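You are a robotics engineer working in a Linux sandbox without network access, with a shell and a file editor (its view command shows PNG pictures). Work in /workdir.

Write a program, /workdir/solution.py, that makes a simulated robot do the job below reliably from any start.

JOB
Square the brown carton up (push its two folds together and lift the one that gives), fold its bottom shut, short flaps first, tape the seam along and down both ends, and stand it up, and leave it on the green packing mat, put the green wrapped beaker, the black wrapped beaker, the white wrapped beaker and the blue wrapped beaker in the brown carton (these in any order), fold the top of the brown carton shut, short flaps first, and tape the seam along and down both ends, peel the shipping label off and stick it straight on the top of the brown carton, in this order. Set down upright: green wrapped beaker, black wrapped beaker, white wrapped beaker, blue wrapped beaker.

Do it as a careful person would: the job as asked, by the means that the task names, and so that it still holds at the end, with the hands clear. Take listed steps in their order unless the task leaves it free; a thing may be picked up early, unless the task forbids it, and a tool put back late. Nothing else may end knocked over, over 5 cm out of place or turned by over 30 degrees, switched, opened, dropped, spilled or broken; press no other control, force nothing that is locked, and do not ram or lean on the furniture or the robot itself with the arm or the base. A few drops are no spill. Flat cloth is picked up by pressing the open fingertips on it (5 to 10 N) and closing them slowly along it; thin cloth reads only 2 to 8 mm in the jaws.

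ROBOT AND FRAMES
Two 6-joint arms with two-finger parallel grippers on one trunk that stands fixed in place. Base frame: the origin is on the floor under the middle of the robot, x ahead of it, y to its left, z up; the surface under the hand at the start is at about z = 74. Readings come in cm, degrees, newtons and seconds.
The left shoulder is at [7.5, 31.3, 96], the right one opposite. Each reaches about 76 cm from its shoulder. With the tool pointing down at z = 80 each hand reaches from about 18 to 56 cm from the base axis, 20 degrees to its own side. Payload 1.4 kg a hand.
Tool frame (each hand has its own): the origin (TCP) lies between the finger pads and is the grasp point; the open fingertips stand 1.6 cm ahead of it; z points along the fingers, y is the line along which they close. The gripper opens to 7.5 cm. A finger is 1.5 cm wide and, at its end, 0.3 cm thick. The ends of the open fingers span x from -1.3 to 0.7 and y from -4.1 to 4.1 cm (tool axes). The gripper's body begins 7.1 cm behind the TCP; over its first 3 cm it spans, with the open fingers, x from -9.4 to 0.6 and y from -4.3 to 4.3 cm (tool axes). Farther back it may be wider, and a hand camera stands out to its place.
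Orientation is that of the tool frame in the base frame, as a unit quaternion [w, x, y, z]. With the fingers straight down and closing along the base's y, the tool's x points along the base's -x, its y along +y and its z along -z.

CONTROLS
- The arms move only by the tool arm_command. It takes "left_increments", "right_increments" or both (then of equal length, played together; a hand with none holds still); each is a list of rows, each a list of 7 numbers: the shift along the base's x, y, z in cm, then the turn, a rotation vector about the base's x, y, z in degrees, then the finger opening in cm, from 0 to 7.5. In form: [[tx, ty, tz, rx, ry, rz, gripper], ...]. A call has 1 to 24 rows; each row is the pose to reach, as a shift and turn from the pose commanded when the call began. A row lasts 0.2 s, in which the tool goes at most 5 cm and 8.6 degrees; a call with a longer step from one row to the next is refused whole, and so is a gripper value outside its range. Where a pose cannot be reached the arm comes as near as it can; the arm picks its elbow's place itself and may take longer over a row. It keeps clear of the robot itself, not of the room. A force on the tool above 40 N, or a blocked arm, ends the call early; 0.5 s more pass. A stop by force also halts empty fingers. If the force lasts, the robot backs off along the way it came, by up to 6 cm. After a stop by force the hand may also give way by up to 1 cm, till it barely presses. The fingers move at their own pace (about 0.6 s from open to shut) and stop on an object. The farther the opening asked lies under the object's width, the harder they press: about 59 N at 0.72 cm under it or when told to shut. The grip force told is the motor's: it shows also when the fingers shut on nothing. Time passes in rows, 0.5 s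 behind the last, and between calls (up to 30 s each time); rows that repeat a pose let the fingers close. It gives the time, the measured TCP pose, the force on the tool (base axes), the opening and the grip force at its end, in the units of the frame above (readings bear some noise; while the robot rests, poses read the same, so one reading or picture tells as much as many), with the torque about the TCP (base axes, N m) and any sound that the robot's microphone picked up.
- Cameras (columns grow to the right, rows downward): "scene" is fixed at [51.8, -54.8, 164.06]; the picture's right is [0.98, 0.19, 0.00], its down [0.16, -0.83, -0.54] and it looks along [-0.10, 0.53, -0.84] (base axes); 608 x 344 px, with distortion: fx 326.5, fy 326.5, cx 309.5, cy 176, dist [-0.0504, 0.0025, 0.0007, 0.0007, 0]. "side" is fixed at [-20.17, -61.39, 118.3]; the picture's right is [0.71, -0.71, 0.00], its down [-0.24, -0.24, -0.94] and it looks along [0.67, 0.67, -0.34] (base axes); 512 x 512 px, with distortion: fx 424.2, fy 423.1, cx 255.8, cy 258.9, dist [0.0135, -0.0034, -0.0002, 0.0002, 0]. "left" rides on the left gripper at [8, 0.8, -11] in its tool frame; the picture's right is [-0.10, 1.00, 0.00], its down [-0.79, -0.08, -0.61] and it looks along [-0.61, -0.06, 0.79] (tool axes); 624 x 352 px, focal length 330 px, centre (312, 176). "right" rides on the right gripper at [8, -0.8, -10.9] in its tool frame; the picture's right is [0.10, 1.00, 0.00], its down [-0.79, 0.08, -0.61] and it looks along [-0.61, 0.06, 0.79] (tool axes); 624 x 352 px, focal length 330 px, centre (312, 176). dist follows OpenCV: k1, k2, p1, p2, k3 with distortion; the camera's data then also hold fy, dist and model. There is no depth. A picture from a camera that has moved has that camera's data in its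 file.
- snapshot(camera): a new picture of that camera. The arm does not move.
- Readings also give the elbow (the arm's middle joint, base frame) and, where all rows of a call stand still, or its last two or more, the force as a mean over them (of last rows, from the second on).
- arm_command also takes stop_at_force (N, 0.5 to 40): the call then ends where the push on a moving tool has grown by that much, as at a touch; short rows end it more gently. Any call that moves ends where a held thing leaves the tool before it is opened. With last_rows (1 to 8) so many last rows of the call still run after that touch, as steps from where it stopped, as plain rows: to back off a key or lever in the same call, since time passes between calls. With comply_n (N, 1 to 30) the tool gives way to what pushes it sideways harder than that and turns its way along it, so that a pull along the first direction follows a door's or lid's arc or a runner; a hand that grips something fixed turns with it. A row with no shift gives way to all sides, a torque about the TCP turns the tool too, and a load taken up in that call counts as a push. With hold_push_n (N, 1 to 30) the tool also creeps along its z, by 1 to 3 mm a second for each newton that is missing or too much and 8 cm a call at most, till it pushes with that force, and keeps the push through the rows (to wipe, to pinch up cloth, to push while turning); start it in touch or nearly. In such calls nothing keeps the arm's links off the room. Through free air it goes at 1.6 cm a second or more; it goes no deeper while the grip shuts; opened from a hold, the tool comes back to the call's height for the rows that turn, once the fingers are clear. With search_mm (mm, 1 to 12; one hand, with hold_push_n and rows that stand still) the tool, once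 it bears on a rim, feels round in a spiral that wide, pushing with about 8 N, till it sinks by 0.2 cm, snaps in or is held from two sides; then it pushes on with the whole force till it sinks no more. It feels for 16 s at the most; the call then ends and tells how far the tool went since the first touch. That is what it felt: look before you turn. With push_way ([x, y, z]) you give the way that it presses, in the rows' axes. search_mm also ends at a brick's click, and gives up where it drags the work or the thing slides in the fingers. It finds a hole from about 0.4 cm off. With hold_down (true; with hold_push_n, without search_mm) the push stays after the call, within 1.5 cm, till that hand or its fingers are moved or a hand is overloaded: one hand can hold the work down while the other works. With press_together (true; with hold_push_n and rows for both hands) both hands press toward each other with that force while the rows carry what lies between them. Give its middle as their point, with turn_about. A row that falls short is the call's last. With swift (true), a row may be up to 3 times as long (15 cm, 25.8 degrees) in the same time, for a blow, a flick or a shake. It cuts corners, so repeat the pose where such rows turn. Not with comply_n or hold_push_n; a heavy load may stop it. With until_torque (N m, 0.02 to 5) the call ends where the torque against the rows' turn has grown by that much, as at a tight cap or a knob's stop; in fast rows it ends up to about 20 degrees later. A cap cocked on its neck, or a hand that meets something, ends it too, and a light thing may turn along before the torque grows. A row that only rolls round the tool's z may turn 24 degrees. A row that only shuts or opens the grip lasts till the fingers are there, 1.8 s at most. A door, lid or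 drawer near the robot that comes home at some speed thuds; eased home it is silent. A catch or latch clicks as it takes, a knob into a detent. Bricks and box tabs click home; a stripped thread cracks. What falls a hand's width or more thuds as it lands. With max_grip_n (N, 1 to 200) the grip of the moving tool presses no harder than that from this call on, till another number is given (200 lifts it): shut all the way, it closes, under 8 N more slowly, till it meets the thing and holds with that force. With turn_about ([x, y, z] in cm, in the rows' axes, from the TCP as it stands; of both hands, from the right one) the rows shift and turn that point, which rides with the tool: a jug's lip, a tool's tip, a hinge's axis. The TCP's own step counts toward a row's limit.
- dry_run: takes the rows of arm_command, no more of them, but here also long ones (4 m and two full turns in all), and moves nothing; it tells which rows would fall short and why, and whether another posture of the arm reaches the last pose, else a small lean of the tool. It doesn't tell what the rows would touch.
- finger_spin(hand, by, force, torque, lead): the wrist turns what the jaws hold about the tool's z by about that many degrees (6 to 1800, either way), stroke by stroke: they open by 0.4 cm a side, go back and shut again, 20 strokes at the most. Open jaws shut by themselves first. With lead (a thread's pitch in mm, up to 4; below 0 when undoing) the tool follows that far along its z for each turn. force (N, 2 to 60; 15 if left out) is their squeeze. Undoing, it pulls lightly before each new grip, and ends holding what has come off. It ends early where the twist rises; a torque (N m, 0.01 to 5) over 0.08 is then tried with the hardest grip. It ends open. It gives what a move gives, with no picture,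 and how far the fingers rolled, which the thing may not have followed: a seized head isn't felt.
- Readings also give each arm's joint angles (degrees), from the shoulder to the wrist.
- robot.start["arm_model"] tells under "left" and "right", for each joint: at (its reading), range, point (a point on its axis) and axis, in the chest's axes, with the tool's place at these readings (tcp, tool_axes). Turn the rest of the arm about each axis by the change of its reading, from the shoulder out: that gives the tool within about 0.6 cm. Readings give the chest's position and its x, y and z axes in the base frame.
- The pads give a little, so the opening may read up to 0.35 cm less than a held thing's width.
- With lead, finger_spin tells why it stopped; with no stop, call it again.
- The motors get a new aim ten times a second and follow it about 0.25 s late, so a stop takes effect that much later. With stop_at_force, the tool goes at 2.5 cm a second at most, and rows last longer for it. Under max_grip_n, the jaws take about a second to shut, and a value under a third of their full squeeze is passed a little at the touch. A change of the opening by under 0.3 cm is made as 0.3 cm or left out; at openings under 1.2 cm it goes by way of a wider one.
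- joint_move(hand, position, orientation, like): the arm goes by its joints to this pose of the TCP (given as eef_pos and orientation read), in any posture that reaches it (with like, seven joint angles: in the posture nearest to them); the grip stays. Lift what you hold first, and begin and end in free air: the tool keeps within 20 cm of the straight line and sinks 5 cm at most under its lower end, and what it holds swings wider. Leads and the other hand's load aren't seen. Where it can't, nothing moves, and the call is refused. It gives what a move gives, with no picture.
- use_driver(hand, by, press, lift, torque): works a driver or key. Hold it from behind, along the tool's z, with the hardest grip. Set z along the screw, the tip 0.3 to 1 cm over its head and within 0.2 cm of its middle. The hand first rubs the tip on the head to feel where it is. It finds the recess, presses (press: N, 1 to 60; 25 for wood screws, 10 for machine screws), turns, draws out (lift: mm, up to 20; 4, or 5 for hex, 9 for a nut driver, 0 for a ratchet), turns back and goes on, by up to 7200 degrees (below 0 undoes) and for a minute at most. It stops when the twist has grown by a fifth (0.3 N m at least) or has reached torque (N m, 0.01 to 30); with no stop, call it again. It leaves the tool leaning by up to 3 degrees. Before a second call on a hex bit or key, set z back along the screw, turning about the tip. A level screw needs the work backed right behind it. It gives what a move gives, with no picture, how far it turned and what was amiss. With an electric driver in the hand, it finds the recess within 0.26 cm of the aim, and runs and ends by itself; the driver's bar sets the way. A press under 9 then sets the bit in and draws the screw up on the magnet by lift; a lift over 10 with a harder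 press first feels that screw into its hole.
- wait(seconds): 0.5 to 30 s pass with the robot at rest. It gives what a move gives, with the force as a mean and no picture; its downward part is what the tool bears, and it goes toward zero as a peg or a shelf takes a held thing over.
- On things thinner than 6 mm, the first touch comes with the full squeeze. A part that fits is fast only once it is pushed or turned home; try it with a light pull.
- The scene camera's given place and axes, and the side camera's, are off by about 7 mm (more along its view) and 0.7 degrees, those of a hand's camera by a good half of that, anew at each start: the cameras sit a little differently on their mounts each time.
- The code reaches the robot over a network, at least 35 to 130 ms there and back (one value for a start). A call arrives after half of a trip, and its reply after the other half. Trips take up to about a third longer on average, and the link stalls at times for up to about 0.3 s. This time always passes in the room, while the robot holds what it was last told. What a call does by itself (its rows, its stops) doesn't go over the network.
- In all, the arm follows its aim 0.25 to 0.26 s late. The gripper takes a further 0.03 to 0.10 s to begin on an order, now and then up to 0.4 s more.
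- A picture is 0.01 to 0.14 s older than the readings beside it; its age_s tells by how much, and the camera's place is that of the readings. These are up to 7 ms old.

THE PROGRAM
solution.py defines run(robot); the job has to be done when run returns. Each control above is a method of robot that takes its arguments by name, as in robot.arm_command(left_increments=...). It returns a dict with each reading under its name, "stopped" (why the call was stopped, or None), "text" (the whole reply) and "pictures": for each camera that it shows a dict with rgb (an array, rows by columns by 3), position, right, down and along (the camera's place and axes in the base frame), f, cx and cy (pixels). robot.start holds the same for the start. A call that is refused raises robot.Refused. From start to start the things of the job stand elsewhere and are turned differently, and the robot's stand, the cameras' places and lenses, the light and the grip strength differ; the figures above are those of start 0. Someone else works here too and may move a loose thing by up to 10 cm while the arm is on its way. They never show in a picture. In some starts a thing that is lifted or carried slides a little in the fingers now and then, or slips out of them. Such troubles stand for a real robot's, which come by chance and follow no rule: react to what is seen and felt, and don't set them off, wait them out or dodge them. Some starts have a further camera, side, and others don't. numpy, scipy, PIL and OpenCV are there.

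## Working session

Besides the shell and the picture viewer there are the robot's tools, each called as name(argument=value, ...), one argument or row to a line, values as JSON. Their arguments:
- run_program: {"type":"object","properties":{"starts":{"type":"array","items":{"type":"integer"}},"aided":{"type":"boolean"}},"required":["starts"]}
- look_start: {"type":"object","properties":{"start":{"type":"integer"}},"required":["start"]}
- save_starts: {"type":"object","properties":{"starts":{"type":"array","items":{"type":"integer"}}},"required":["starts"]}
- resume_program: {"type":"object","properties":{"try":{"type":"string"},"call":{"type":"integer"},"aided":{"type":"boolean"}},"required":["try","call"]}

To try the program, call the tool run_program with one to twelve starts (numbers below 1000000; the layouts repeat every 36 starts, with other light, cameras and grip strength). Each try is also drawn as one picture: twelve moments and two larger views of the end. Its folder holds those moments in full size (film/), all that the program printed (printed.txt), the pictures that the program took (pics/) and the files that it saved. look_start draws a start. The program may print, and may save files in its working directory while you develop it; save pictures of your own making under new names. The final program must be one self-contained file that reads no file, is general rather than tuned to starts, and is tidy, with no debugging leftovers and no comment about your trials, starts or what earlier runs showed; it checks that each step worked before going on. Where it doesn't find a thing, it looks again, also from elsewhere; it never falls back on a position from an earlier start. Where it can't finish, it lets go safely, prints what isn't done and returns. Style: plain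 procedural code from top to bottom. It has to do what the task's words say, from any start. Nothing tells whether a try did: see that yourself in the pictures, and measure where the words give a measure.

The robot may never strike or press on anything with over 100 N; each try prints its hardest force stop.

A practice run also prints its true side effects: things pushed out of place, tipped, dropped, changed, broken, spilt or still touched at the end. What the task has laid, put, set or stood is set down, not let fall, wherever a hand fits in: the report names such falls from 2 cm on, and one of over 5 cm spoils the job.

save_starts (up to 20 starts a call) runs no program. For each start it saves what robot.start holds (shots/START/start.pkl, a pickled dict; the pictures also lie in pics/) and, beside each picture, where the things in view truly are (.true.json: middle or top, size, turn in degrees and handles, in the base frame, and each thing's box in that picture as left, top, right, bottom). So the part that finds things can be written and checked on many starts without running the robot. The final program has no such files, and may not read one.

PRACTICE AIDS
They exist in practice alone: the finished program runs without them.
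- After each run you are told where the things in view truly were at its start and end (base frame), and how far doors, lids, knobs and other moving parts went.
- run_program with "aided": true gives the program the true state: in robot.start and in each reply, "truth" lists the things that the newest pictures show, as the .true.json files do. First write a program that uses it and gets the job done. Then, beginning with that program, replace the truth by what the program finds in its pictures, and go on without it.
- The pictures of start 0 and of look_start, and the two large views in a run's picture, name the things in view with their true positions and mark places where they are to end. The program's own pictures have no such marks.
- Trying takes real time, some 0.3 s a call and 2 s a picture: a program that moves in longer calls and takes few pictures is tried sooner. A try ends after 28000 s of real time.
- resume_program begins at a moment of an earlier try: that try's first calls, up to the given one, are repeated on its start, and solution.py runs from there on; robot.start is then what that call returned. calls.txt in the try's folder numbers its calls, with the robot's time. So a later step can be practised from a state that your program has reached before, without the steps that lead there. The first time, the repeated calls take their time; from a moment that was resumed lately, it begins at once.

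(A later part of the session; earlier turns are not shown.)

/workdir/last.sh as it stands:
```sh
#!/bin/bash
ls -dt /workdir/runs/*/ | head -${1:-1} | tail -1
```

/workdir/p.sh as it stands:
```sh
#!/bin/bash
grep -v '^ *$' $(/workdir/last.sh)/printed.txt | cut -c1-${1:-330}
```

resume_program(
  try="045_start1",
  call=94,
  aided=true,
)

```text
start 1: the program ran to its end; ended at 320 s after 31 calls; force stops 0; side effects: carton front bottom is still touched; picture: runs/052_start1/film.png
truly, at the start (base frame, cm): brown carton middle [45.6, -1.2, 74.4], turned -87.0 degrees; green packing mat top [42.5, -5.0, 74.2], turned -90.0 degrees; green wrapped beaker middle [39.5, 22.9, 77.6], turned 113.0 degrees; brown carton inside top [41.1, -1.4, 82.0], turned -87.0 degrees; black wrapped beaker middle [30.7, 34.4, 77.6], turned -84.0 degrees; white wrapped beaker middle [49.7, 40.9, 77.6], turned -169.0 degrees; blue wrapped beaker middle [38.9, 33.4, 77.6], turned 131.0 degrees; shipping label middle [60.2, 26.6, 81.5], turned -99.0 degrees; brown carton left bottom flap middle [37.0, 2.0, 75.0], turned to 0.0 degrees (shut 90.0, open 0.0); brown carton front bottom flap middle [36.7, -1.6, 74.4], turned to 0.0 degrees (shut 90.0, open 0.0); brown carton left wall middle [45.4, 2.3, 75.0], turned to 2.0 degrees (shut 90.0, open 0.0); brown carton back bottom flap middle [37.4, -16.5, 75.3], turned to 0.0 degrees (shut 90.0, open 0.0); brown carton back wall middle [46.3, -16.1, 75.3], turned to 178.0 degrees (shut 90.0, open 0.0); brown carton left top flap middle [53.9, 2.7, 75.0], turned to 0.0 degrees (shut 90.0, open 0.0); brown carton front top flap middle [54.5, -0.8, 74.4], turned to 0.0 degrees (shut 90.0, open 0.0); brown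 carton right wall middle [46.5, -19.7, 74.6], turned to 2.0 degrees (shut 90.0, open 0.0)
truly, at the end (base frame, cm): brown carton middle [29.9, -9.6, 86.8], turned -83.0 degrees; green wrapped beaker middle [39.5, 22.9, 77.6], turned 113.0 degrees; brown carton inside top [37.5, -8.6, 91.3], turned -83.0 degrees; black wrapped beaker middle [30.7, 34.4, 77.6], turned -84.0 degrees; white wrapped beaker middle [49.7, 40.9, 77.6], turned -169.0 degrees; blue wrapped beaker middle [38.9, 33.4, 77.6], turned 131.0 degrees; shipping label middle [60.2, 26.6, 81.5], turned -99.0 degrees; brown carton left bottom flap middle [36.6, -1.4, 91.5], turned to 90.2 degrees (shut 90.0, open 0.0); brown carton front bottom flap middle [33.7, -9.1, 91.9], turned to 90.3 degrees (shut 90.0, open 0.0); brown carton left wall middle [36.1, 2.4, 86.8], turned to 89.5 degrees (shut 90.0, open 0.0); brown carton back bottom flap middle [44.0, -7.9, 95.5], turned to 18.0 degrees (shut 90.0, open 0.0); brown carton back wall middle [45.1, -7.8, 86.8], turned to 90.5 degrees (shut 90.0, open 0.0); brown carton right bottom flap middle [38.4, -16.0, 91.5], turned to 90.1 degrees (shut 90.0, open 0.0); brown carton left top flap middle [36.1, 2.4, 78.3], turned to -0.0 degrees (shut 90.0, open 0.0); brown carton front top flap middle [30.0, -9.6, 78.0], turned to 2.4 degrees (shut 90.0, open 0.0); brown carton back top flap middle [44.9, -7.8, 78.0], turned to 3.2 degrees (shut 90.0, open 0.0)
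truly, parts that move: brown carton left bottom flap turns from 90 (shut) to 0 (open) degrees: 0 at the start, 0 to 90.2 on the way, 90.2 at the end; brown carton front bottom flap turns from 90 (shut) to 0 (open) degrees: 0 at the start, -1.4 to 90.3 on the way, 90.3 at the end; brown carton left wall turns from 90 (shut) to 0 (open) degrees: 2 at the start, 2 to 91.6 on the way, 89.5 at the end; brown carton back bottom flap turns from 90 (shut) to 0 (open) degrees: 0 at the start, -1.5 to 44.8 on the way, 18 at the end; brown carton back wall turns from 90 (shut) to 0 (open) degrees: 178 at the start, 88.4 to 178 on the way, 90.5 at the end; brown carton left top flap turns from 90 (shut) to 0 (open) degrees: 0 at the start, 0 to 0 on the way, -0 at the end; brown carton front top flap turns from 90 (shut) to 0 (open) degrees: 0 at the start, 0 to 5 on the way, 2.4 at the end; brown carton right wall turns from 90 (shut) to 0 (open) degrees: 2 at the start, 2 to 91.6 on the way, 90.7 at the end
```

```bash
cd /workdir && ./p.sh
```

```text
r2.5 o-0.2 r4.7 o1.2  a14 f6.0 s26.0 c [41.5 -7.4 86.8] h19 tilt0 th89 b=22 f=3 l=88 r=85 | legs b=1 f=1 | l e[0.4 0.6 -0.2] F[-5.0 -0.1 -0.7] r e[-0.7 -0.1 -1.2] F[6.4 3.3 1.4]
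r2.6 o-0.2 r4.6 o0.5  a37 f5.3 s31.1 c [41.4 -7.9 87.2] h15 tilt2 th89 b=30 f=3 l=88 r=86 | legs b=1 f=3 | l e[0.1 0.3 -0.1] F[-3.5 0.2 1.6] r e[0.4 0.5 -0.1] F[4.6 3.3 3.7]
r2.6 o-0.3 r4.5 o0.6  a42 f5.5 s31.9 c [41.4 -8.0 87.2] h15 tilt2 th89 b=30 f=3 l=88 r=86 | legs b=1 f=3 | l e[0.1 0.3 -0.1] F[-3.7 -1.3 0.6] r e[0.7 0.5 0.3] F[4.7 3.6 2.2]
r2.5 o-0.3 r4.5 o0.6  a42 f6.2 s32.6 c [41.4 -8.0 87.1] h15 tilt2 th89 b=30 f=3 l=88 r=86 | legs b=1 f=4 | l e[0.1 0.3 -0.2] F[-5.2 0.1 1.3] r e[0.8 0.5 0.2] F[5.5 3.2 3.0]
r2.5 o-0.2 r4.9 o0.5  a43 f6.8 s38.5 c [41.3 -7.8 86.8] h16 tilt0 th89 b=35 f=3 l=88 r=86 | legs b=1 f=5 | l e[0.2 0.4 -0.3] F[-4.2 -1.4 -1.3] r e[0.6 -0.0 -0.1] F[3.3 1.6 2.9]
r2.5 o-0.3 r4.7 o0.4  a49 f7.0 s43.9 c [41.3 -7.8 86.8] h15 tilt0 th89 b=40 f=3 l=88 r=87 | legs b=1 f=5 | l e[0.2 0.4 -0.2] F[-4.5 0.3 -0.1] r e[0.8 -0.1 -0.1] F[6.4 1.4 4.3]
r2.5 o-0.2 r4.4 o0.4  a54 f7.2 s48.6 c [41.3 -7.8 86.8] h15 tilt0 th89 b=44 f=3 l=88 r=87 | legs b=1 f=5 | l e[0.2 0.3 -0.2] F[-4.3 0.6 0.0] r e[1.0 -0.2 -0.1] F[5.6 1.2 5.3]
r2.5 o-0.2 r4.3 o0.4  a56 f7.4 s50.2 c [41.3 -7.8 86.8] h15 tilt0 th89 b=45 f=3 l=88 r=87 | legs b=1 f=5 | l e[0.1 0.3 -0.2] F[-3.0 -1.0 0.3] r e[1.1 -0.2 -0.2] F[4.7 2.0 3.6]
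r5.9 o-0.3 r2.1 o0.6  a14 f6.0 s13.9 c [41.3 -7.8 86.8] h16 tilt0 th90 b=32 f=12 l=88 r=85 | legs b=0 f=1 | l e[0.3 0.5 -0.1] F[-7.0 0.1 1.7] r e[-0.0 -0.2 -0.3] F[6.5 2.3 3.3]
r5.8 o-0.2 r2.1 o0.5  a24 f6.4 s19.1 c [41.4 -7.8 86.8] h16 tilt0 th90 b=33 f=16 l=88 r=85 | legs b=1 f=1 | l e[-0.2 0.3 0.1] F[-7.7 0.0 4.2] r e[-0.0 -0.2 -0.4] F[5.0 1.3 4.0]
r5.7 o-0.3 r2.1 o0.5  a30 f6.6 s23.6 c [41.5 -7.7 86.8] h16 tilt0 th90 b=33 f=21 l=88 r=85 | legs b=2 f=0 | l e[-0.2 0.3 0.1] F[-7.4 0.1 3.8] r e[0.1 -0.1 -0.4] F[5.5 2.4 3.5]
r5.8 o-0.1 r2.1 o0.5  a34 f6.9 s27.3 c [41.5 -7.7 86.8] h16 tilt0 th90 b=33 f=26 l=88 r=85 | legs b=2 f=0 | l e[-0.3 0.3 0.1] F[-7.1 -0.6 5.1] r e[0.1 -0.1 -0.3] F[5.9 1.9 3.2]
r5.7 o-0.1 r2.0 o0.5  a38 f7.3 s34.2 c [41.5 -7.7 86.8] h16 tilt0 th90 b=33 f=34 l=88 r=85 | legs b=2 f=0 | l e[0.0 0.3 -0.0] F[-5.6 -1.4 5.0] r e[0.1 -0.1 -0.4] F[6.1 1.9 3.8]
r5.7 o-0.1 r2.0 o0.5  a45 f7.3 s39.4 c [41.5 -7.7 86.8] h16 tilt0 th90 b=33 f=40 l=88 r=86 | legs b=2 f=0 | l e[-0.1 0.3 0.0] F[-5.2 -0.8 5.5] r e[0.2 -0.1 -0.4] F[4.5 2.0 1.7]
r5.8 o0.1 r2.0 o0.5  a50 f7.6 s47.5 c [41.5 -7.7 86.8] h16 tilt0 th90 b=33 f=48 l=88 r=87 | legs b=2 f=0 | l e[0.1 0.4 -0.1] F[-5.0 -1.4 5.8] r e[0.2 -0.2 -0.4] F[5.9 2.0 3.2]
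r5.4 o0.3 r2.3 o0.6  a56 f7.5 s55.7 c [41.5 -7.7 86.8] h16 tilt0 th90 b=33 f=57 l=88 r=88 | legs b=2 f=0 | l e[-0.1 0.5 -0.4] F[-4.1 -0.8 4.6] r e[0.1 -0.2 -0.1] F[2.4 1.5 2.5]
r10.3 o-3.7 r-2.2 o0.8  both c [35.9 -8.8 86.9] h7 tilt1 th92 b=21 f=78 l=89 r=89 | legs b=-1 l=-0 | l e[-0.6 1.3 -1.7] F[1.1 0.0 3.4] r e[1.0 -0.6 -1.8] F[-0.7 0.7 0.0]
r12.8 o0.6 r9.7 o5.6  free c [36.9 -8.8 86.8] h7 tilt0 th91 b=18 f=38 l=88 r=87 | legs b=-1 f=2 | l e[0.0 0.1 -0.3] F[1.0 -0.6 -1.6] r e[-0.1 0.1 0.1] F[-1.7 -0.2 -2.2]
SAVED longs call 120
  above c [36.9 -8.8 86.8] h7 tilt0 th91 b=18 f=38 l=88 r=87 | legs f=2 l=-0 | l e[0.0 0.0 0.1] F[-3.0 1.7 -2.1] r e[0.1 0.1 0.1] F[0.2 0.4 -1.8]
  held c [37.5 -8.7 86.8] h7 tilt0 th90 b=18 f=90 l=90 r=90 | legs b=3 f=2 l=-0 | l e[-0.4 0.4 0.5] F[-0.4 -0.1 18.7] r e[0.1 0.1 0.1] F[-0.2 0.7 -0.4]
SAVED held call 125
```

```bash
cd /workdir && cat src/const.py src/kin.py src/move.py
```

```text
# ---------------------------------------------------------------- sizes of the things (cm)

TABLE_Z = 74.0
MAT_Z = 74.2
MAT_HALF = vec(15.0, 21.5, 0)
FINGER = [(0.7, 0, 1.6), (0.7, 0.35, 1.6), (-1.3, 0, 1.6), (-1.3, 0.35, 1.6), (1.2, 0, -6.5), (1.2, 2.8, -6.5), (-8.5, 0, -6.5), (-8.5, 1.0, -6.5)]
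import numpy as np
import cv2
from scipy.spatial.transform import Rotation as Rot
from scipy.optimize import least_squares

np.set_printoptions(precision=2, suppress=True, linewidth=170)
EX, EY, EZ = np.eye(3)
SIDE = {"left": 1.0, "right": -1.0}
LIMITS = np.array([[-148, 173], [-88, 118], [2, 175], [-88, 88], [2, 178], [-118, 118]], float)


def vec(*a):
    return np.array(a, float)


def unit(v):
    return np.asarray(v, float) / np.linalg.norm(v)


def rot(axis, deg):
    return from_rotvec(unit(axis) * deg)


def rotvec(R):
    return np.degrees(Rot.from_matrix(R).as_rotvec())


def from_rotvec(v):
    return cv2.Rodrigues(np.radians(np.asarray(v, float)))[0]


def from_quat(q):
    return Rot.from_quat([q[1], q[2], q[3], q[0]]).as_matrix()


def to_quat(R):
    q = Rot.from_matrix(R).as_quat()
    return [float(q[3]), float(q[0]), float(q[1]), float(q[2])]


def frame(z, x):
    """Tool axes with the fingers along z and the camera's side as near to x as can be."""
    z = unit(z)
    x = unit(np.asarray(x, float) - z * np.dot(x, z))
    return np.column_stack([x, np.cross(z, x), z])


def wrap(deg):
    return (deg + 180.0) % 360.0 - 180.0


def forward(hand, q):
    """TCP, tool axes, and the points and axes of the six joints, at joint angles q."""
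    s = SIDE[hand]
    pts = np.array([[6, 30 * s, 91.9], [8, 30 * s, 96], [8, 30 * s, 122.4], [2, 30 * s, 146.9], [2, 30 * s, 154.3], [2, 30 * s, 154.3]])
    axes = np.array([[0, 0, -s], [0, 1, 0], [0, 1, 0], [0, 1, 0], [-s, 0, 0], [0, 1, 0]], float)
    R, t = np.eye(3), np.zeros(3)
    P, A = [], []
    for p, a, angle in zip(pts, axes, q):
        P.append(R @ p + t)
        A.append(R @ a)
        turn = from_rotvec(a * angle)
        t = t + R @ (p - turn @ p)
        R = R @ turn
    tool = np.array([[1, 0, 0], [0, 0, -s], [0, s, 0]], float)
    return R @ vec(6.4, 13.37 * s, 154.3) + t, R @ tool, np.array(P), np.array(A)


def inverse(hand, p, R):
    """Joint angles that reach a pose, and the degrees left to the nearest joint limit (below 0: out of reach)."""
    s = SIDE[hand]
    w = p - 4.4 * R[:, 0] - 16.63 * R[:, 2] - vec(6, 30 * s, 96)
    az = np.arctan2(w[1], w[0])
    out, normal = vec(np.cos(az), np.sin(az), 0), vec(-np.sin(az), np.cos(az), 0)
    z = R[:, 2]
    q5 = np.degrees(np.arccos(np.clip(-s * np.dot(z, normal), -1, 1)))
    pitch = np.arctan2(np.dot(z, out), z[2])
    a, b = np.dot(w, out) - 2 - 7.4 * np.sin(pitch), w[2] - 7.4 * np.cos(pitch)
    upper, fore, kink = 26.4, np.hypot(6, 24.5), np.arctan2(6, 24.5)
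    c = (a * a + b * b - upper ** 2 - fore ** 2) / (2 * upper * fore)
    bend = np.arccos(np.clip(c, -1, 1))
    q2 = np.arctan2(a, b) - np.arctan2(fore * np.sin(bend), upper + fore * np.cos(bend))
    q3 = bend + kink
    q4 = wrap(np.degrees(pitch - q2 - q3))
    x0 = out * np.cos(pitch) - EZ * np.sin(pitch)
    q6 = -s * np.degrees(np.arctan2(np.dot(np.cross(x0, R[:, 0]), z), np.dot(x0, R[:, 0])))
    q = vec(-s * np.degrees(az), np.degrees(q2), np.degrees(q3), q4, q5, q6)
    room = min(np.min(q - LIMITS[:, 0]), np.min(LIMITS[:, 1] - q), np.degrees(bend) - 12 - 100 * max(0.0, c - 1))
    return q, room


# ---------------------------------------------------------------- moving the arms

S = {}
LINK_MASS = (1.47, 0.98, 0.47, 0.4, 0.7)
FLEX = vec(0, 0.05, 0.04, 0.25, 0.1, 0)
PLAY = vec(0, 0, 0, 0.07, 0.18, 0)
STIFFNESS = vec(80, 80, 80, 10, 10, 10)
FRICTION = vec(0.15, 0.46, 0.44, 0.33, 0.3, 0.25)
TIP = vec(0.3, 0, 1.6)
HOME = vec(-25, -5, 100, 65, 90, 0)


class Failed(Exception):
    """A step that could not be done."""


def begin(robot):
    S["robot"], S["now"] = robot, robot.start
    S["offset"] = {h: np.zeros(6) for h in SIDE}
    S["shift"] = {h: np.zeros(3) for h in SIDE}
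    S["mount"] = {h: np.zeros(6) for h in SIDE}
    S["grip"] = {h: 7.5 for h in SIDE}
    for key in ("sent", "goal", "push", "drag"):
        S[key] = {}
    for hand in SIDE:
        take_stock(hand)


def take_stock(hand):
    """Goes on from where the arm is, as the robot does after a stop."""
    S["sent"][hand], S["goal"][hand] = joints(hand), joints(hand)
    S["push"][hand], S["drag"][hand] = np.zeros(6), np.zeros(6)


def joints(hand):
    return np.delete(np.array(S["now"][hand + "_joint angles"], float), 2)


def width(hand):
    return float(S["now"][hand + "_width"])


def sag(hand, q):
    """How far the gears give under the arm's weight, in degrees, beyond what the motors read."""
    p, R, P, A = forward(hand, q)
    at = np.array([(P[1] + P[2]) / 2, (P[2] + P[3]) / 2, (P[3] + P[4]) / 2, P[4] + 2 * R[:, 2], P[4] + 8 * R[:, 2]])
    torque = np.zeros(6)
    for j in range(1, 6):
        arm = (np.array(LINK_MASS)[j - 1:, None] * (at[j - 1:] - P[j])).sum(0) / 100
        torque[j] = 9.81 * (A[j][1] * arm[0] - A[j][0] * arm[1])
    return FLEX * torque + PLAY * np.tanh(torque / 0.1)


def true_pose(hand, q):
    p, R = forward(hand, q + S["offset"][hand] + sag(hand, q))[:2]
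    return p + S["shift"][hand], R


def pose(hand):
    """Where the tool is."""
    return true_pose(hand, joints(hand))


def aim(hand):
    """Where the tool was last told to be."""
    return true_pose(hand, S["goal"][hand])


def tip(hand, spot=TIP):
    p, R = pose(hand)
    return p + R @ spot


def tip_at(point, R, force=(0, 0, 0), spot=TIP, opening=None):
    """The waypoint that has a spot of the hand, the shut fingertips unless told otherwise, at a point, pushing with a force."""
    return point - R @ spot, R, np.append(force, np.cross(R @ spot, force) / 100), opening


def bearing(hand, spot=TIP):
    """The force with which a spot of the hand pushes, from how far the joints' springs are wound up."""
    p, R, P, A = forward(hand, joints(hand))
    wound = np.radians(S["sent"][hand] - FRICTION * S["drag"][hand] - joints(hand)) * STIFFNESS
    weight = 1 / (FRICTION * STIFFNESS)
    return np.linalg.lstsq(np.cross(A, p + R @ spot - P) / 100 * weight[:, None], wound * weight, rcond=None)[0]


def solve(hand, p, R):
    """Motor angles for a true pose, and the room left to the joints' ends."""
    q, room = inverse(hand, p - S["shift"][hand], R)
    q = q - S["offset"][hand]
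    q = q - sag(hand, q)
    return q, min(room, np.min(q - LIMITS[:, 0]), np.min(LIMITS[:, 1] - q))


def within_limits(q):
    return np.clip(q, LIMITS[:, 0] + vec(1, 1, 22, 1, 1, 1), LIMITS[:, 1] - 1)


def reach(hand, p, R):
    """Joint angles for a pose. Where that is out of reach, the hand leans as little as it takes to bring its fingertips there."""
    q, room = solve(hand, p, R)
    if room < 2 or q[2] < 36:
        def miss(x):
            at, axes = true_pose(hand, x)
            return np.append(at + axes @ TIP - p - R @ TIP, 0.03 * rotvec(axes @ R.T))
        low, high = within_limits(LIMITS[:, 0]) + vec(1, 1, 12, 1, 1, 1), within_limits(LIMITS[:, 1]) - 1
        fit = least_squares(miss, np.clip(q, low + 0.1, high - 0.1), bounds=(low, high), x_scale=10, max_nfev=20, xtol=1e-4)
        if np.linalg.norm(fit.fun[:3]) > 1 or np.linalg.norm(fit.fun[3:]) > 0.03 * 45:
            raise Failed("a pose is out of the %s arm's reach" % hand)
        q = fit.x
    return q


def play(tracks, **options):
    """Runs rows of (joint angles, push, opening) on one arm or both. Returns False if a call was stopped or fell short.

    The joints are springs with friction, so each is sent beyond its goal by what the push and the friction take.
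    Every call eases in and out, or the arm would go on swinging."""
    count = max(len(t) for t in tracks.values())
    knots = {}
    for h, t in tracks.items():
        knots[h] = [np.append(S["sent"][h], t[0][2])]
        for q, push, grip in list(t) + [t[-1]] * (count - len(t)):
            p, _, P, A = forward(h, q)
            lead = np.degrees((np.cross(p - P, push[:3]) / 100 + push[3:]) * A).sum(1) / STIFFNESS
            before = knots[h][-1][:6] - FRICTION * S["drag"][h]
            S["drag"][h] = np.clip(S["drag"][h] + (q + lead - before) / 0.2, -1, 1)
            knots[h].append(np.append(within_limits(q + lead + FRICTION * S["drag"][h]), grip))
        S["goal"][h], S["push"][h], S["grip"][h] = t[-1]
    rows = {h: [] for h in tracks}
    for k in range(count):
        parts = 1
        while any(too_long(h, np.linspace(knots[h][k], knots[h][k + 1], parts + 1)) for h in tracks):
            parts += 1
        for h in tracks:
            rows[h] += list(np.linspace(knots[h][k], knots[h][k + 1], parts + 1)[1:])
    total = len(next(iter(rows.values())))
    for part in np.array_split(np.arange(total), -(-total // 22)):
        args = {}
        for h in rows:
            p0, R0 = forward(h, S["sent"][h])[:2]
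            track = np.array([rows[h][k] for k in (*part, part[-1], part[-1])])
            eased = np.vstack([S["sent"][h], S["sent"][h], track[:, :6]])
            steps = [(*forward(h, q)[:2], grip) for q, grip in zip((eased[:-2] + eased[1:-1] + eased[2:]) / 3, track[:, 6])]
            args[h + "_increments"] = [[float(v) for v in (*(p - p0), *rotvec(R @ R0.T), np.clip(grip, 0, 7.5))] for p, R, grip in steps]
            S["sent"][h] = track[-1, :6]
        S["now"] = S["robot"].arm_command(**args, **options)
        if S["now"]["stopped"] or "out of reach" in S["now"]["text"]:
            for h in rows:
                take_stock(h)
            return False
    return True


def too_long(hand, track):
    poses = [forward(hand, q[:6])[:2] for q in track]
    return np.abs(track[1, :3] - track[0, :3]).max() > 4.5 or any(np.linalg.norm(b[0] - a[0]) > 4.5 or np.linalg.norm(rotvec(b[1] @ a[1].T)) > 8.0 for a, b in zip(poses, poses[1:]))


def follow(step=3.0, turn=7.0, grips=None, rest=0, options=None, **paths):
    """Takes one tool or both through waypoints (place, axes[, force[, opening]]) at so many cm and degrees a row."""
    S["grip"].update(grips or {})
    last = {h: (*aim(h), S["push"][h], S["grip"][h]) for h in paths}
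    tracks = {h: [] for h in paths}
    for k in range(max(len(path) for path in paths.values())):
        goals = {}
        for h, path in paths.items():
            p, R, push, grip = (*path[min(k, len(path) - 1)], None, None)[:4]
            goals[h] = (np.asarray(p, float), R, np.append([] if push is None else push, np.zeros(6))[:6], last[h][3] if grip is None else grip)
        spins = {h: rotvec(goals[h][1] @ last[h][1].T) for h in paths}
        count = max(max(np.linalg.norm(goals[h][0] - last[h][0]) / step, np.linalg.norm(spins[h]) / turn,
                        np.linalg.norm((goals[h][2] - last[h][2])[:3]) / 3, 1) for h in paths)
        for t in np.linspace(0, 1, int(np.ceil(count - 0.01)) + 1)[1:]:
            for h in paths:
                p, push, grip = (last[h][i] + (goals[h][i] - last[h][i]) * t for i in (0, 2, 3))
                tracks[h].append((reach(h, p, from_rotvec(spins[h] * t) @ last[h][1]), push, grip))
        last = goals
    return play({h: t + t[-1:] * rest for h, t in tracks.items()}, **(options or {}))


def go(hand, *path, grip=None, **how):
    return follow(grips=None if grip is None else {hand: grip}, **{hand: path}, **how)


def moved(hand, d):
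    """The waypoint that lies so far from where the tool was last told to be."""
    p, R = aim(hand)
    return p + d, R


def swing(grips=None, **goals):
    """Goes to a pose, or to joint angles, by the joints, through free air."""
    S["grip"].update(grips or {})
    return play({h: [(g if len(g) == 6 else reach(h, *g[:2]), np.zeros(6), S["grip"][h])] for h, g in goals.items()})


def set_grip(force=None, **grips):
    return play({h: [(S["goal"][h], S["push"][h], grip)] * 2 for h, grip in grips.items()}, **({"max_grip_n": force} if force else {}))


def pause(seconds):
    S["now"] = S["robot"].wait(seconds=seconds)


def hand_axes(heading, forward_lean=0.0, side_lean=0.0):
    """Tool axes: fingers down with the camera behind them, leant to the left and forward, then turned to a heading."""
    return rot(EZ, heading) @ rot(EY, -forward_lean) @ rot(EX, side_lean) @ frame(-EZ, -EX)
```

```bash
cd /workdir && cat src/flaps.py src/steps.py exp/dev.py exp/e16.py exp/e16b.py exp/e9.py mk.py
```

```text
# ---------------------------------------------------------------- moving the carton and folding its flaps

def shift_carton(middle, heading, goal, goal_heading, lift=0.8, squeeze=6.0):
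    """Takes the carton between both hands by its end walls and sets it down at another place and heading."""
    lean = 32
    swing(**by_its_ends(middle + 14 * EZ, heading, 40, 5), grips={"left": 0, "right": 0})
    together(by_its_ends(middle + 5 * EZ, heading, lean, 4), by_its_ends(middle, heading, lean, 2.5))
    together(by_its_ends(middle, heading, lean), by_its_ends(middle, heading, lean, 0, squeeze),
             *[by_its_ends(middle + (goal - middle) * t + lift * EZ, heading + (goal_heading - heading) * t, lean, 0, squeeze) for t in np.linspace(0, 1, 4)],
             by_its_ends(goal, goal_heading, lean, 0, squeeze, 1.0), by_its_ends(goal, goal_heading, lean), by_its_ends(goal, goal_heading, lean, 2.5), step=1, turn=3)
    together(by_its_ends(goal + 5 * EZ, goal_heading, lean, 4), by_its_ends(goal + 14 * EZ, goal_heading, 40, 5))


def across(heading, forward_lean, side_lean):
    """Axes of the left tool with the fingers closing across the seam and the camera on the left."""
    return hand_axes(heading, forward_lean, -side_lean) @ rot(EZ, 90)


def on_flap(top, heading, long, hand, angle, radius):
    """A point on the outside of the flap that a hand folds, and the way into it.

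    The left hand has the left short flap and the near long one, the right hand the other two."""
    out, a = rot(EZ, heading) @ (-EX if long else EY) * SIDE[hand], np.radians(angle)
    hinge = top + 7.67 * out if long else top + 11.17 * out - 0.4 * EZ
    normal = out * np.cos(a) + EZ * np.sin(a)
    return hinge + radius * (EZ * np.cos(a) - out * np.sin(a)) + 0.2 * normal, -normal


def pushing(top, heading, long, hand, angle, radius=6.0, force=0.0, gap=0.0):
    """The waypoint with a hand's shut fingertips on its flap. The right hand hooks the far flap by its edge until that leans over."""
    p, into = on_flap(top, heading, long, hand, angle, radius)
    if not long:
        return tip_at(p - gap * into, hand_axes(heading, 18, -SIDE[hand] * (35 - angle / 8)), force * into)
    if hand == "left":
        return tip_at(p - gap * into, across(heading, 32 - angle / 4, 48), force * into, vec(0.5, 0.2, 1.6))
    lean = np.interp(angle, (0, 35, 52, 90), (36, 30, 23, 14)) if radius > 3 else 22
    hook = max(angle, lean + 3.5)
    p = p - (gap + (7.5 - radius) * np.tan(np.radians(hook - angle))) * into + (hook > angle) * 0.9 * rot(EZ, heading) @ EY
    return tip_at(p, hand_axes(heading, lean, 20 + angle / 9), force * on_flap(top, heading, long, hand, hook, radius)[1], vec(0.5, 0, 1.6))


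def raised(pair, by):
    return {h: (w[0] + by * EZ, w[1]) for h, w in pair.items()}


def break_crease(top, heading, long, hand, other_angle):
    """Folds one flap past the stiffest part of its crease, while the other hand braces the carton low on the opposite flap.

    The arms are softer than the crease, so it goes in short steps, each with the force that the last one showed to be needed."""
    other = "left" if hand == "right" else "right"
    inward = on_flap(top, heading, long, hand, 0, 0)[1]

    def both(angle, force):
        leaning = other_angle + force
        return {hand: pushing(top, heading, long, hand, angle, 5.6, force),
                other: pushing(top, heading, long, other, leaning, 2.5, force * np.cos(np.radians(angle)) / np.cos(np.radians(leaning)))}

    angle, force = 14.0, 6.0 if long else 3.8
    together(both(0, 0), both(7, force / 2), step=0.8)
    for _ in range(12):
        pair = both(angle, force)
        together(pair, step=0.8)
        slip = pose(hand)[0] - aim(hand)[0] - ((pose(other)[0] - aim(other)[0]) @ inward + 0.09 * force) * inward
        ahead = np.degrees(slip @ unit(pair[hand][2][:3]) / 6)
        yield "a%d f%.1f s%.1f" % (angle, force, angle + ahead)
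        if angle + ahead > 49 or FAKE:
            return
        force = np.clip(force - 0.09 * ahead + (0.4 if angle < 20 else -0.3), 2.5, 12)
        angle = np.clip(angle + ahead + 11, 14, 56)


def fold_pair(top, heading, long, ends):
    """Folds two opposite flaps: each is first broken over by itself, then both go down together."""
    full = 6.5 if long else 4.0

    def both(left, right, gap=0.0):
        return {"left": pushing(top, heading, long, "left", *left, gap=gap), "right": pushing(top, heading, long, "right", *right, gap=gap)}

    swing(**raised(both((0, 6), (0, 6), 2.5), 5.5), grips={"left": 0, "right": 0})
    together(both((0, 2.5), (0, 6), 2.5))
    yield from break_crease(top, heading, long, "right", 0)
    together(both((0, 2.5), (28, 6)), both((0, 6), (26, 2.5), 0.5), step=1.2)
    yield from break_crease(top, heading, long, "left", 27)
    together(both((28, 6), (27, 2.5)), both((26, 6), (26, 6), 0.3),
             *[both((min(a, ends[0]), 5.7, full), (min(a, ends[1]), 5.7, full)) for a in range(45, max(ends) + 15, 15)], step=1)
    yield "both"
    pause(30)
    together(*[both((min(a, ends[0]), 5.7), (min(a, ends[1]), 5.7)) for a in range(max(ends), 25, -15)], raised(both((30, 5.7), (30, 5.7)), 5.5), step=1.5)
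    yield "free"


def straddling(top, heading, angle, gap=0.0, force=12.0, right=-5.0):
    """The waypoint for the left hand with a fingertip on each long flap."""
    a = np.radians(angle)
    half = min(3.6, 7.67 - 5.3 * np.sin(a))
    p = top + right * rot(EZ, heading) @ -EY + ((7.67 - half) / np.tan(a) + 0.2 / np.sin(a) + gap) * EZ
    return tip_at(p, across(heading, 0, 25), -force * EZ, vec(-1.0, 0, 1.6), 2 * half)


# ---------------------------------------------------------------- squaring and turning the carton

def heading_of(u):
    """The heading of hands that face a carton whose length runs along u, from left to right."""
    return float(np.degrees(np.arctan2(u[1], u[0]))) + 90


def fold_corner(foot, u, angle):
    """The right fold, with the left one at foot and the walls at an angle."""
    a = np.radians(angle)
    return foot + 22.5 * u + 0.35 * EZ + 15.3 * (u * np.cos(a) + EZ * np.sin(a))


def push_folds(middle, u, lean=3.0, force=24.0):
    """Pushes the folds of the flat carton together and lifts the right one. Returns where the left one is braced, or None if it did not give.

    The right fingers overhang the fold, so that they bear on the upper layer alone."""
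    heading = heading_of(u)
    left, right = hand_axes(heading, 15, -22), hand_axes(heading, 15, lean)
    foot, far = middle - 20.0 * u, middle + 21.0 * u
    swing(left=tip_at(foot + 16 * EZ, left), right=tip_at(far + 16 * EZ, right), grips={"left": 0, "right": 0})
    follow(left=[tip_at(foot + EZ, left), tip_at(foot, left, -5 * EZ)], right=[tip_at(far + EZ, right), tip_at(far, right, -5 * EZ)], step=2, rest=1)
    foot, far = tip("left"), tip("right")
    far = foot + 37.3 * u + (far[2] + 0.55 - foot[2]) * EZ
    go("right", tip_at(far + 3.5 * u + 0.3 * EZ, right), tip_at(far + 2.5 * u, right), tip_at(far, right), step=0.8)
    ramp = ((10, 0), (10, 1.5), (force, 1.5), (force, 1.5), (force, 1.5), (force, 3))
    follow(left=[tip_at(foot, left, f * u - 6 * EZ) for f, _ in ramp], right=[tip_at(far + up * EZ, right, -f * u) for f, up in ramp], step=0.5)

    def bend(*arc):
        follow(left=[tip_at(foot, hand_axes(heading, 15, -max(22, a - 62)), f * u - 5 * EZ) for a, f in arc],
               right=[tip_at(fold_corner(foot, u, a) + 0.2 * u - min(2.5, 0.6 + a / 30) * EZ, hand_axes(heading, 15, min(11, lean + (a - 10) / 4)), -f * u) for a, f in arc], step=1)

    bend((20, 18), (30, 13), (45, 9))
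    span = np.linalg.norm(tip("left") - tip("right"))
    print("span %.1f th %.1f" % (span, rw()))
    if not 32 < span < 35.6:
        follow(left=[tip_at(foot, left, 6 * u - 5 * EZ), tip_at(foot, left)], right=[tip_at(far + 0.3 * EZ, right, -6 * u), tip_at(far + 0.5 * u + 0.3 * EZ, right)], step=1)
        follow(left=[moved("left", 10 * EZ)], right=[moved("right", 2 * u + 10 * EZ)])
        return None
    bend((60, 6), (75, 4), (90, 3))
    go("right", *[tip_at(fold_corner(foot, u, a) + out * u - 2 * EZ, aim("right")[1]) for a, out in ((70, 0.5), (50, 0.5), (35, 1), (30, 3))], step=1.5)
    go("right", moved("right", 8 * EZ))
    return foot


def over_fold(foot, u, hold):
    """Takes the raised fold between the right hand's fingers and bends the walls well past square, so that they spring back to it."""
    jaws, lean = 7.0, np.radians(22)
    left, right = aim("left")[1], hand_axes(heading_of(u), 15, 22)
    across, along = -u * np.cos(lean) + EZ * np.sin(lean), -u * np.sin(lean) - EZ * np.cos(lean)

    def astride(angle):
        corner, a = fold_corner(foot, u, angle), np.radians(angle)
        if angle < 70:
            return corner + 2.3 * along + jaws / 2 * across
        return corner - jaws * np.sin(a + lean) / np.sin(a) * u - jaws / 2 * across

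    go("right", tip_at(astride(30) + 4 * u + 6 * EZ, right), grip=jaws)
    go("right", tip_at(astride(30) + 3 * u, right), tip_at(astride(30), right), step=1.5)
    arc = ((31, 4, 0), (45, 5, 0), (60, 4, 0), (75, 3, 3), (91, 2, 10))
    follow(left=[tip_at(foot, left, f * u - 5 * EZ) for _, f, _ in arc], right=[tip_at(astride(a), right, -f * u - d * EZ) for a, f, d in arc], step=1)
    go("left", moved("left", -u + 4 * EZ), moved("left", -8 * u + 20 * EZ))
    go("right", *[tip_at(astride(a), right, -f * u - d * EZ) for a, f, d in ((100, 1, 10), (115, 0, 8), (135, 0, 7))], step=1)
    pause(hold)
    go("right", *[tip_at(astride(a) + up * EZ, right) for a, up in ((125, 0), (110, 0.3), (95, 1), (90, 3), (90, 10))], step=1)


def by_its_ends(centre, heading, lean, gap=0.0, squeeze=0.0, down=0.0):
    """Waypoints for both hands, with the shut fingertips at the middles of the carton's end walls."""
    way = rot(EZ, heading) @ -EY
    return {h: tip_at(centre - s * (11.35 + gap) * way, hand_axes(heading, lean, -s * 36), s * squeeze * way - down * EZ) for h, s in SIDE.items()}


def in_reach(*pairs, room=3):
    return all(solve(h, *w[:2])[1] > room and solve(h, *w[:2])[0][2] < 158 for pair in pairs for h, w in pair.items())


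def together(*pairs, **how):
    return follow(**{h: [pair[h] for pair in pairs] for h in SIDE}, **how)


def turn_over(middle, heading, before, after, goal, squeeze=6.0, most=90):
    """Takes the carton between both hands by its end walls and turns its near side to the top.

    before and after are the heights of the grip over the mat; goal is where the grip ends.
    What the wrists lack of a quarter turn, the carton makes up for by rolling over its edge."""
    def on_edge(angle, lift=0.0):
        a = np.radians(angle)
        centre = middle + (goal - middle) * min(1.0, angle / 60)
        return vec(centre[0] - (before * np.cos(a - np.pi / 2) * 0), centre[1], MAT_Z + before * np.cos(a) + after * np.sin(a) + lift)

    def path(first, amount):
        return [by_its_ends(on_edge(a, 1.5), heading * (1 - a / amount), first - a, 0, squeeze) for a in np.linspace(0, amount, 7)]

    first = max(lean for lean in range(40, 72, 2) if lean == 40 or in_reach(by_its_ends(middle, heading, lean), by_its_ends(middle, heading, lean, 2.5)))
    amount = max(a for a in range(66, most + 1, 2) if a == 66 or in_reach(*path(first, a)[3:]))
    last = first - amount
    print("lean", first, last)
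    swing(**by_its_ends(middle + 20 * EZ, heading, 40, 5), grips={"left": 0, "right": 0})
    together(by_its_ends(middle + 8 * EZ, heading, first, 4), by_its_ends(middle, heading, first, 2.5))
    together(by_its_ends(middle, heading, first), by_its_ends(middle, heading, first, 0, squeeze), step=1)
    yield "held"
    together(*path(first, amount), step=1.5, turn=4)
    yield "turned"
    together(by_its_ends(on_edge(amount), 0, last, 0, squeeze), by_its_ends(on_edge(90), 0, last, 0, squeeze, 1.5), step=0.6, rest=2)
    yield "down"
    together(by_its_ends(on_edge(90), 0, last), by_its_ends(on_edge(90), 0, last + 4, 2.5), step=1)
    together(by_its_ends(on_edge(90, 5), 0, last + 24, 4), by_its_ends(on_edge(90, 14), 0, 35, 5))


# ---- dev helpers
import pickle, base64, zlib
class Counter:
    def __init__(self, robot, n): self.r = robot; self.n = n; self.start = robot.start; self.Refused = robot.Refused; self.truth = robot.start.get("truth", []); self.log = []
    def __getattr__(self, name):
        f = getattr(self.r, name)
        def call(**kw):
            out = f(**kw); self.n += 1
            if "truth" in out: self.truth = out["truth"]
            if name in ("arm_command","wait") and not out.get("stopped") and "left_ft_torque" in out:
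                self.log.append({h:(S["sent"][h].copy(),S["drag"][h].copy(),np.delete(np.array(out[h+"_joint angles"],float),2),np.append(out[h+"_ft_force"],out[h+"_ft_torque"])) for h in SIDE})
            extra = [l for l in out["text"].split("\n") if not l.startswith(("time", "left_", "right_", "chest", "taken", "stops so far", "left joints", "right joints"))]
            if extra: print("   #%d" % self.n, " / ".join(extra).replace("hand out of reach, approached as far as the arm can","SHORT")[:200])
            return out
        return call

def dev_begin(robot):
    if STATE:
        S.update(pickle.loads(zlib.decompress(base64.b64decode(STATE))))
        S["robot"] = Counter(robot, S.pop("calls"))
        if "left_eef_pos" in robot.start: S["now"] = robot.start
        if "sent" not in S:
            S["sent"]=dict(S["aim"]);S["goal"]=dict(S["aim"]);S["push"]={h:np.zeros(6) for h in SIDE};S["drag"]={h:np.zeros(6) for h in SIDE}
        return True
    begin(Counter(robot, 0))
    return False

def save(tag):
    d = {k: v for k, v in S.items() if k != "robot"}
    d["now"] = {k: v for k, v in S["now"].items() if k != "pictures"}
    d["calls"] = S["robot"].n
    pickle.dump(d, open("state_%s.pkl" % tag, "wb"))
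    print("SAVED", tag, "call", d["calls"])

def truth():
    t = S["robot"].truth
    t = t["things"] if isinstance(t, dict) else t
    return {x["name"].replace("brown carton ", ""): x for x in t}

def gauge():
    M = np.array(truth()["green packing mat"]["top"])[:2]
    d = np.append(M - S["mat"][:2], 0)
    for h in SIDE: S["shift"][h] = S["shift"][h] + d
    S["fixed"] = {k: (a + d, b) for k, (a, b) in S["fixed"].items()}
    S["mat"][:2] = M

def rep(tag=""):
    T = truth()
    try: c, R, th = true_box(); c = "c%s u%s w%s" % (c.round(1), R[:, 0].round(2), R[:, 2].round(2))
    except Exception: c = "?"
    print("  T", tag, "t=%.0f" % S["now"]["time"], c, " ".join("%s=%.0f" % ("".join(w[0] for w in n.split()[:2]), x["now"]) for n, x in sorted(T.items()) if "now" in x))

def st(tag="", hands=SIDE):
    f = lambda v: "[" + " ".join("%.1f" % x for x in v) + "]"
    print("  S", tag, " | ".join("%s p%s e%s F%s w%.1f" % (h[0], f(pose(h)[0]), f(pose(h)[0] - aim(h)[0]), f(S["now"][h + "_ft_force"]), width(h)) for h in hands))

def shot(*cams):
    for c in cams or ("scene", "side"):
        if c in S["robot"].start["pictures"] or c in ("scene", "left", "right") or S.get("has_side"):
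            look(c)

def quiet():
    pickle.dump(S["robot"].log,open("log.pkl","wb")); print(" " * 2500)
def rw():
    T=truth(); return T["right wall"]["now"] if "right wall" in T else T["left wall"]["now"] if "left wall" in T else 180-T["back wall"]["now"]
def true_box():
    """centre, [u,v,w] with w toward the bottom flaps, wall angle"""
    T=truth(); th=rw(); a=np.radians(th); d=vec(np.cos(a),np.sin(a),0); n=vec(np.sin(a),-np.cos(a),0)
    mid={"front":-7.5*d-0.175*EY,"back":7.5*d+0.175*EY,"right":11*EX+0.175*n,"left":-11*EX-0.175*n}
    A=[];B=[]
    for k,m in mid.items():
        x=T.get("brown carton" if k=="front" else k+" wall")
        if x: A.append(m);B.append(x["centre"])
        for e,sg in (("bottom",1),("top",-1)):
            x=T.get("%s %s flap"%(k,e))
            if x: A.append(m+sg*EZ*(5.1 if k in("front","back") else 4.7));B.append(x["pivot"])
    A=np.array(A);B=np.array(B,float)
    R=Rot.align_vectors(B-B.mean(0),A-A.mean(0))[0].as_matrix()
    return B.mean(0)-R@A.mean(0),R,th
VIEWS=[]
_look=look
def look(camera):
    v=_look(camera); VIEWS.append((v,S["robot"].n,S["robot"].truth)); return v
def dump():
    keep=("name","f","mid","dist","at","axes","on_tool","q","width","tool")
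    pickle.dump({"views":[({k:v[k] for k in keep if k in v},n,t) for v,n,t in VIEWS],"S":{k:v for k,v in S.items() if k not in("robot","now")}},open("views.pkl","wb"))
FAKE=False
def box(c,yaw=-88):
    if FAKE: return vec(*c),rot(EZ,yaw)@EX
    c,B,th=true_box(); u=unit(B[:,0]*vec(1,1,0)); return c,u*np.sign(-u[1])
def top_of(c0=(43,-6,86.8),h0=18):
    if FAKE: return vec(*c0)+5.1*EZ,h0
    c,u=box(c0); return c+5.1*EZ,heading_of(u)
def flaps(e="b"):
    T=truth(); return " ".join("%s=%.0f"%(n[0],T[n]["now"]) for n in sorted(T) if n.endswith(("bottom flap" if e=="b" else "top flap")))
def rp(tag,e="b",hands=SIDE):
    c,B,th=true_box(); u=unit(B[:,0]*vec(1,1,0)); u*=np.sign(-u[1]); up=B[:,2]*np.sign(B[2,2])
    f = lambda v: "[" + " ".join("%.1f" % x for x in v) + "]"
    print(" ",tag,"c",f(c),"h%.0f tilt%.0f th%.0f"%(heading_of(u),np.degrees(np.arccos(min(1,up[2]))),th),flaps(e),"| legs",flaps("t" if e=="b" else "b"),"|"," ".join("%s e%s F%s"%(h[0],f(pose(h)[0]-aim(h)[0]),f(S["now"][h+"_ft_force"])) for h in hands))
def flap_at(name,p):
    """radius and stand-off of a point on a flap"""
    x=truth()[name]; piv=np.array(x["pivot"]); d=np.array(x["centre"])-piv
    c,B,th=true_box(); ax=B[:,0] if name.startswith(("front","back")) else B[:,1]
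    d=unit(d-ax*(d@ax)); n=np.cross(ax,d); n*=np.sign(n@(piv-c))
    return "r%.1f o%.1f"%((p-piv)@d,(p-piv)@n)
def run(robot):
    dev_begin(robot)
    look("scene")
    for long,names,ends in ((False,("left","right"),(135,135)),(True,("front","back"),(90,90))):
        top,h=top_of((41,-8,86.8))
        for tag in fold_pair(top,h,long,ends):
            if not FAKE: print(*[flap_at(n+" bottom flap",tip(k,vec(0,0,1.6))) for n,k in zip(names,SIDE)],end=""); rp(tag)
        look("scene"); save("longs" if long else "shorts")
    go("right",moved("right",vec(-3,-15,4)))
    top,h=top_of((41,-8,86.8))
    sd=lambda *a,**k: straddling(top,h,*a,**k)
    go("left",sd(50,4,0)); rp("above")
    go("left",sd(50,0,0),sd(60,0,4),sd(75,0,8),sd(90,0,13),step=0.7,rest=2); look("scene"); look("left"); rp("held")
    save("held")
    quiet()
def run(robot):
    dev_begin(robot)
    look("scene")
    for long,names,ends in ((True,("front","back"),(90,90)),):
        top,h=top_of((41,-8,86.8))
        for tag in fold_pair(top,h,long,ends):
            if not FAKE: print(*[flap_at(n+" bottom flap",tip(k,vec(0,0,1.6))) for n,k in zip(names,SIDE)],end=""); rp(tag)
        look("scene"); save("longs" if long else "shorts")
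    go("right",moved("right",vec(-3,-15,4)))
    top,h=top_of((41,-8,86.8))
    sd=lambda *a,**k: straddling(top,h,*a,**k)
    go("left",sd(50,4,0)); rp("above")
    go("left",sd(50,0,0),sd(60,0,4),sd(75,0,8),sd(90,0,13),step=0.7,rest=2); look("scene"); look("left"); rp("held")
    save("held")
    quiet()
def run(robot):
    dev_begin(robot)
    look("scene")
    c,B,th=true_box(); u=unit(B[:,0]*vec(1,1,0))
    foot=push_folds(vec(c[0],c[1],MAT_Z),u); rep("pushed")
    if foot is None:
        if not FAKE: return quiet()
        foot=vec(c[0],c[1],MAT_Z)-20*u
    over_fold(foot,u,25); rep("folded"); pause(15); rep("rest"); save("square")
    c,u=box((45.5,0,82))
    if not FAKE and rw()<70: return quiet()
    for tag in turn_over(c,heading_of(u),7.85,12.6,vec(42,-6,0)): rep(tag); st()
    look("scene"); rep("stood"); save("stood")
    quiet()
import sys,base64,zlib,pickle,glob,py_compile
# mk.py exp_file [run_dir tag]
mods=open('/workdir/src/ORDER').read().split()
src=''.join(open(f'/workdir/src/{m}.py').read() for m in mods)
state=''
if len(sys.argv)>2:
    d=glob.glob(f'/workdir/runs/{sys.argv[2]}*')[0]
    raw=open(f'{d}/state_{sys.argv[3]}.pkl','rb').read()
    state=base64.b64encode(zlib.compress(raw)).decode();print('resume',d.split('/')[-1],'call',pickle.loads(raw)['calls'])
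src+=f'\nSTATE = "{state}"\n'+open('/workdir/exp/dev.py').read()+'\n'+open(sys.argv[1]).read()
open('/workdir/solution.py','w').write(src);py_compile.compile('/workdir/solution.py',doraise=True)
```

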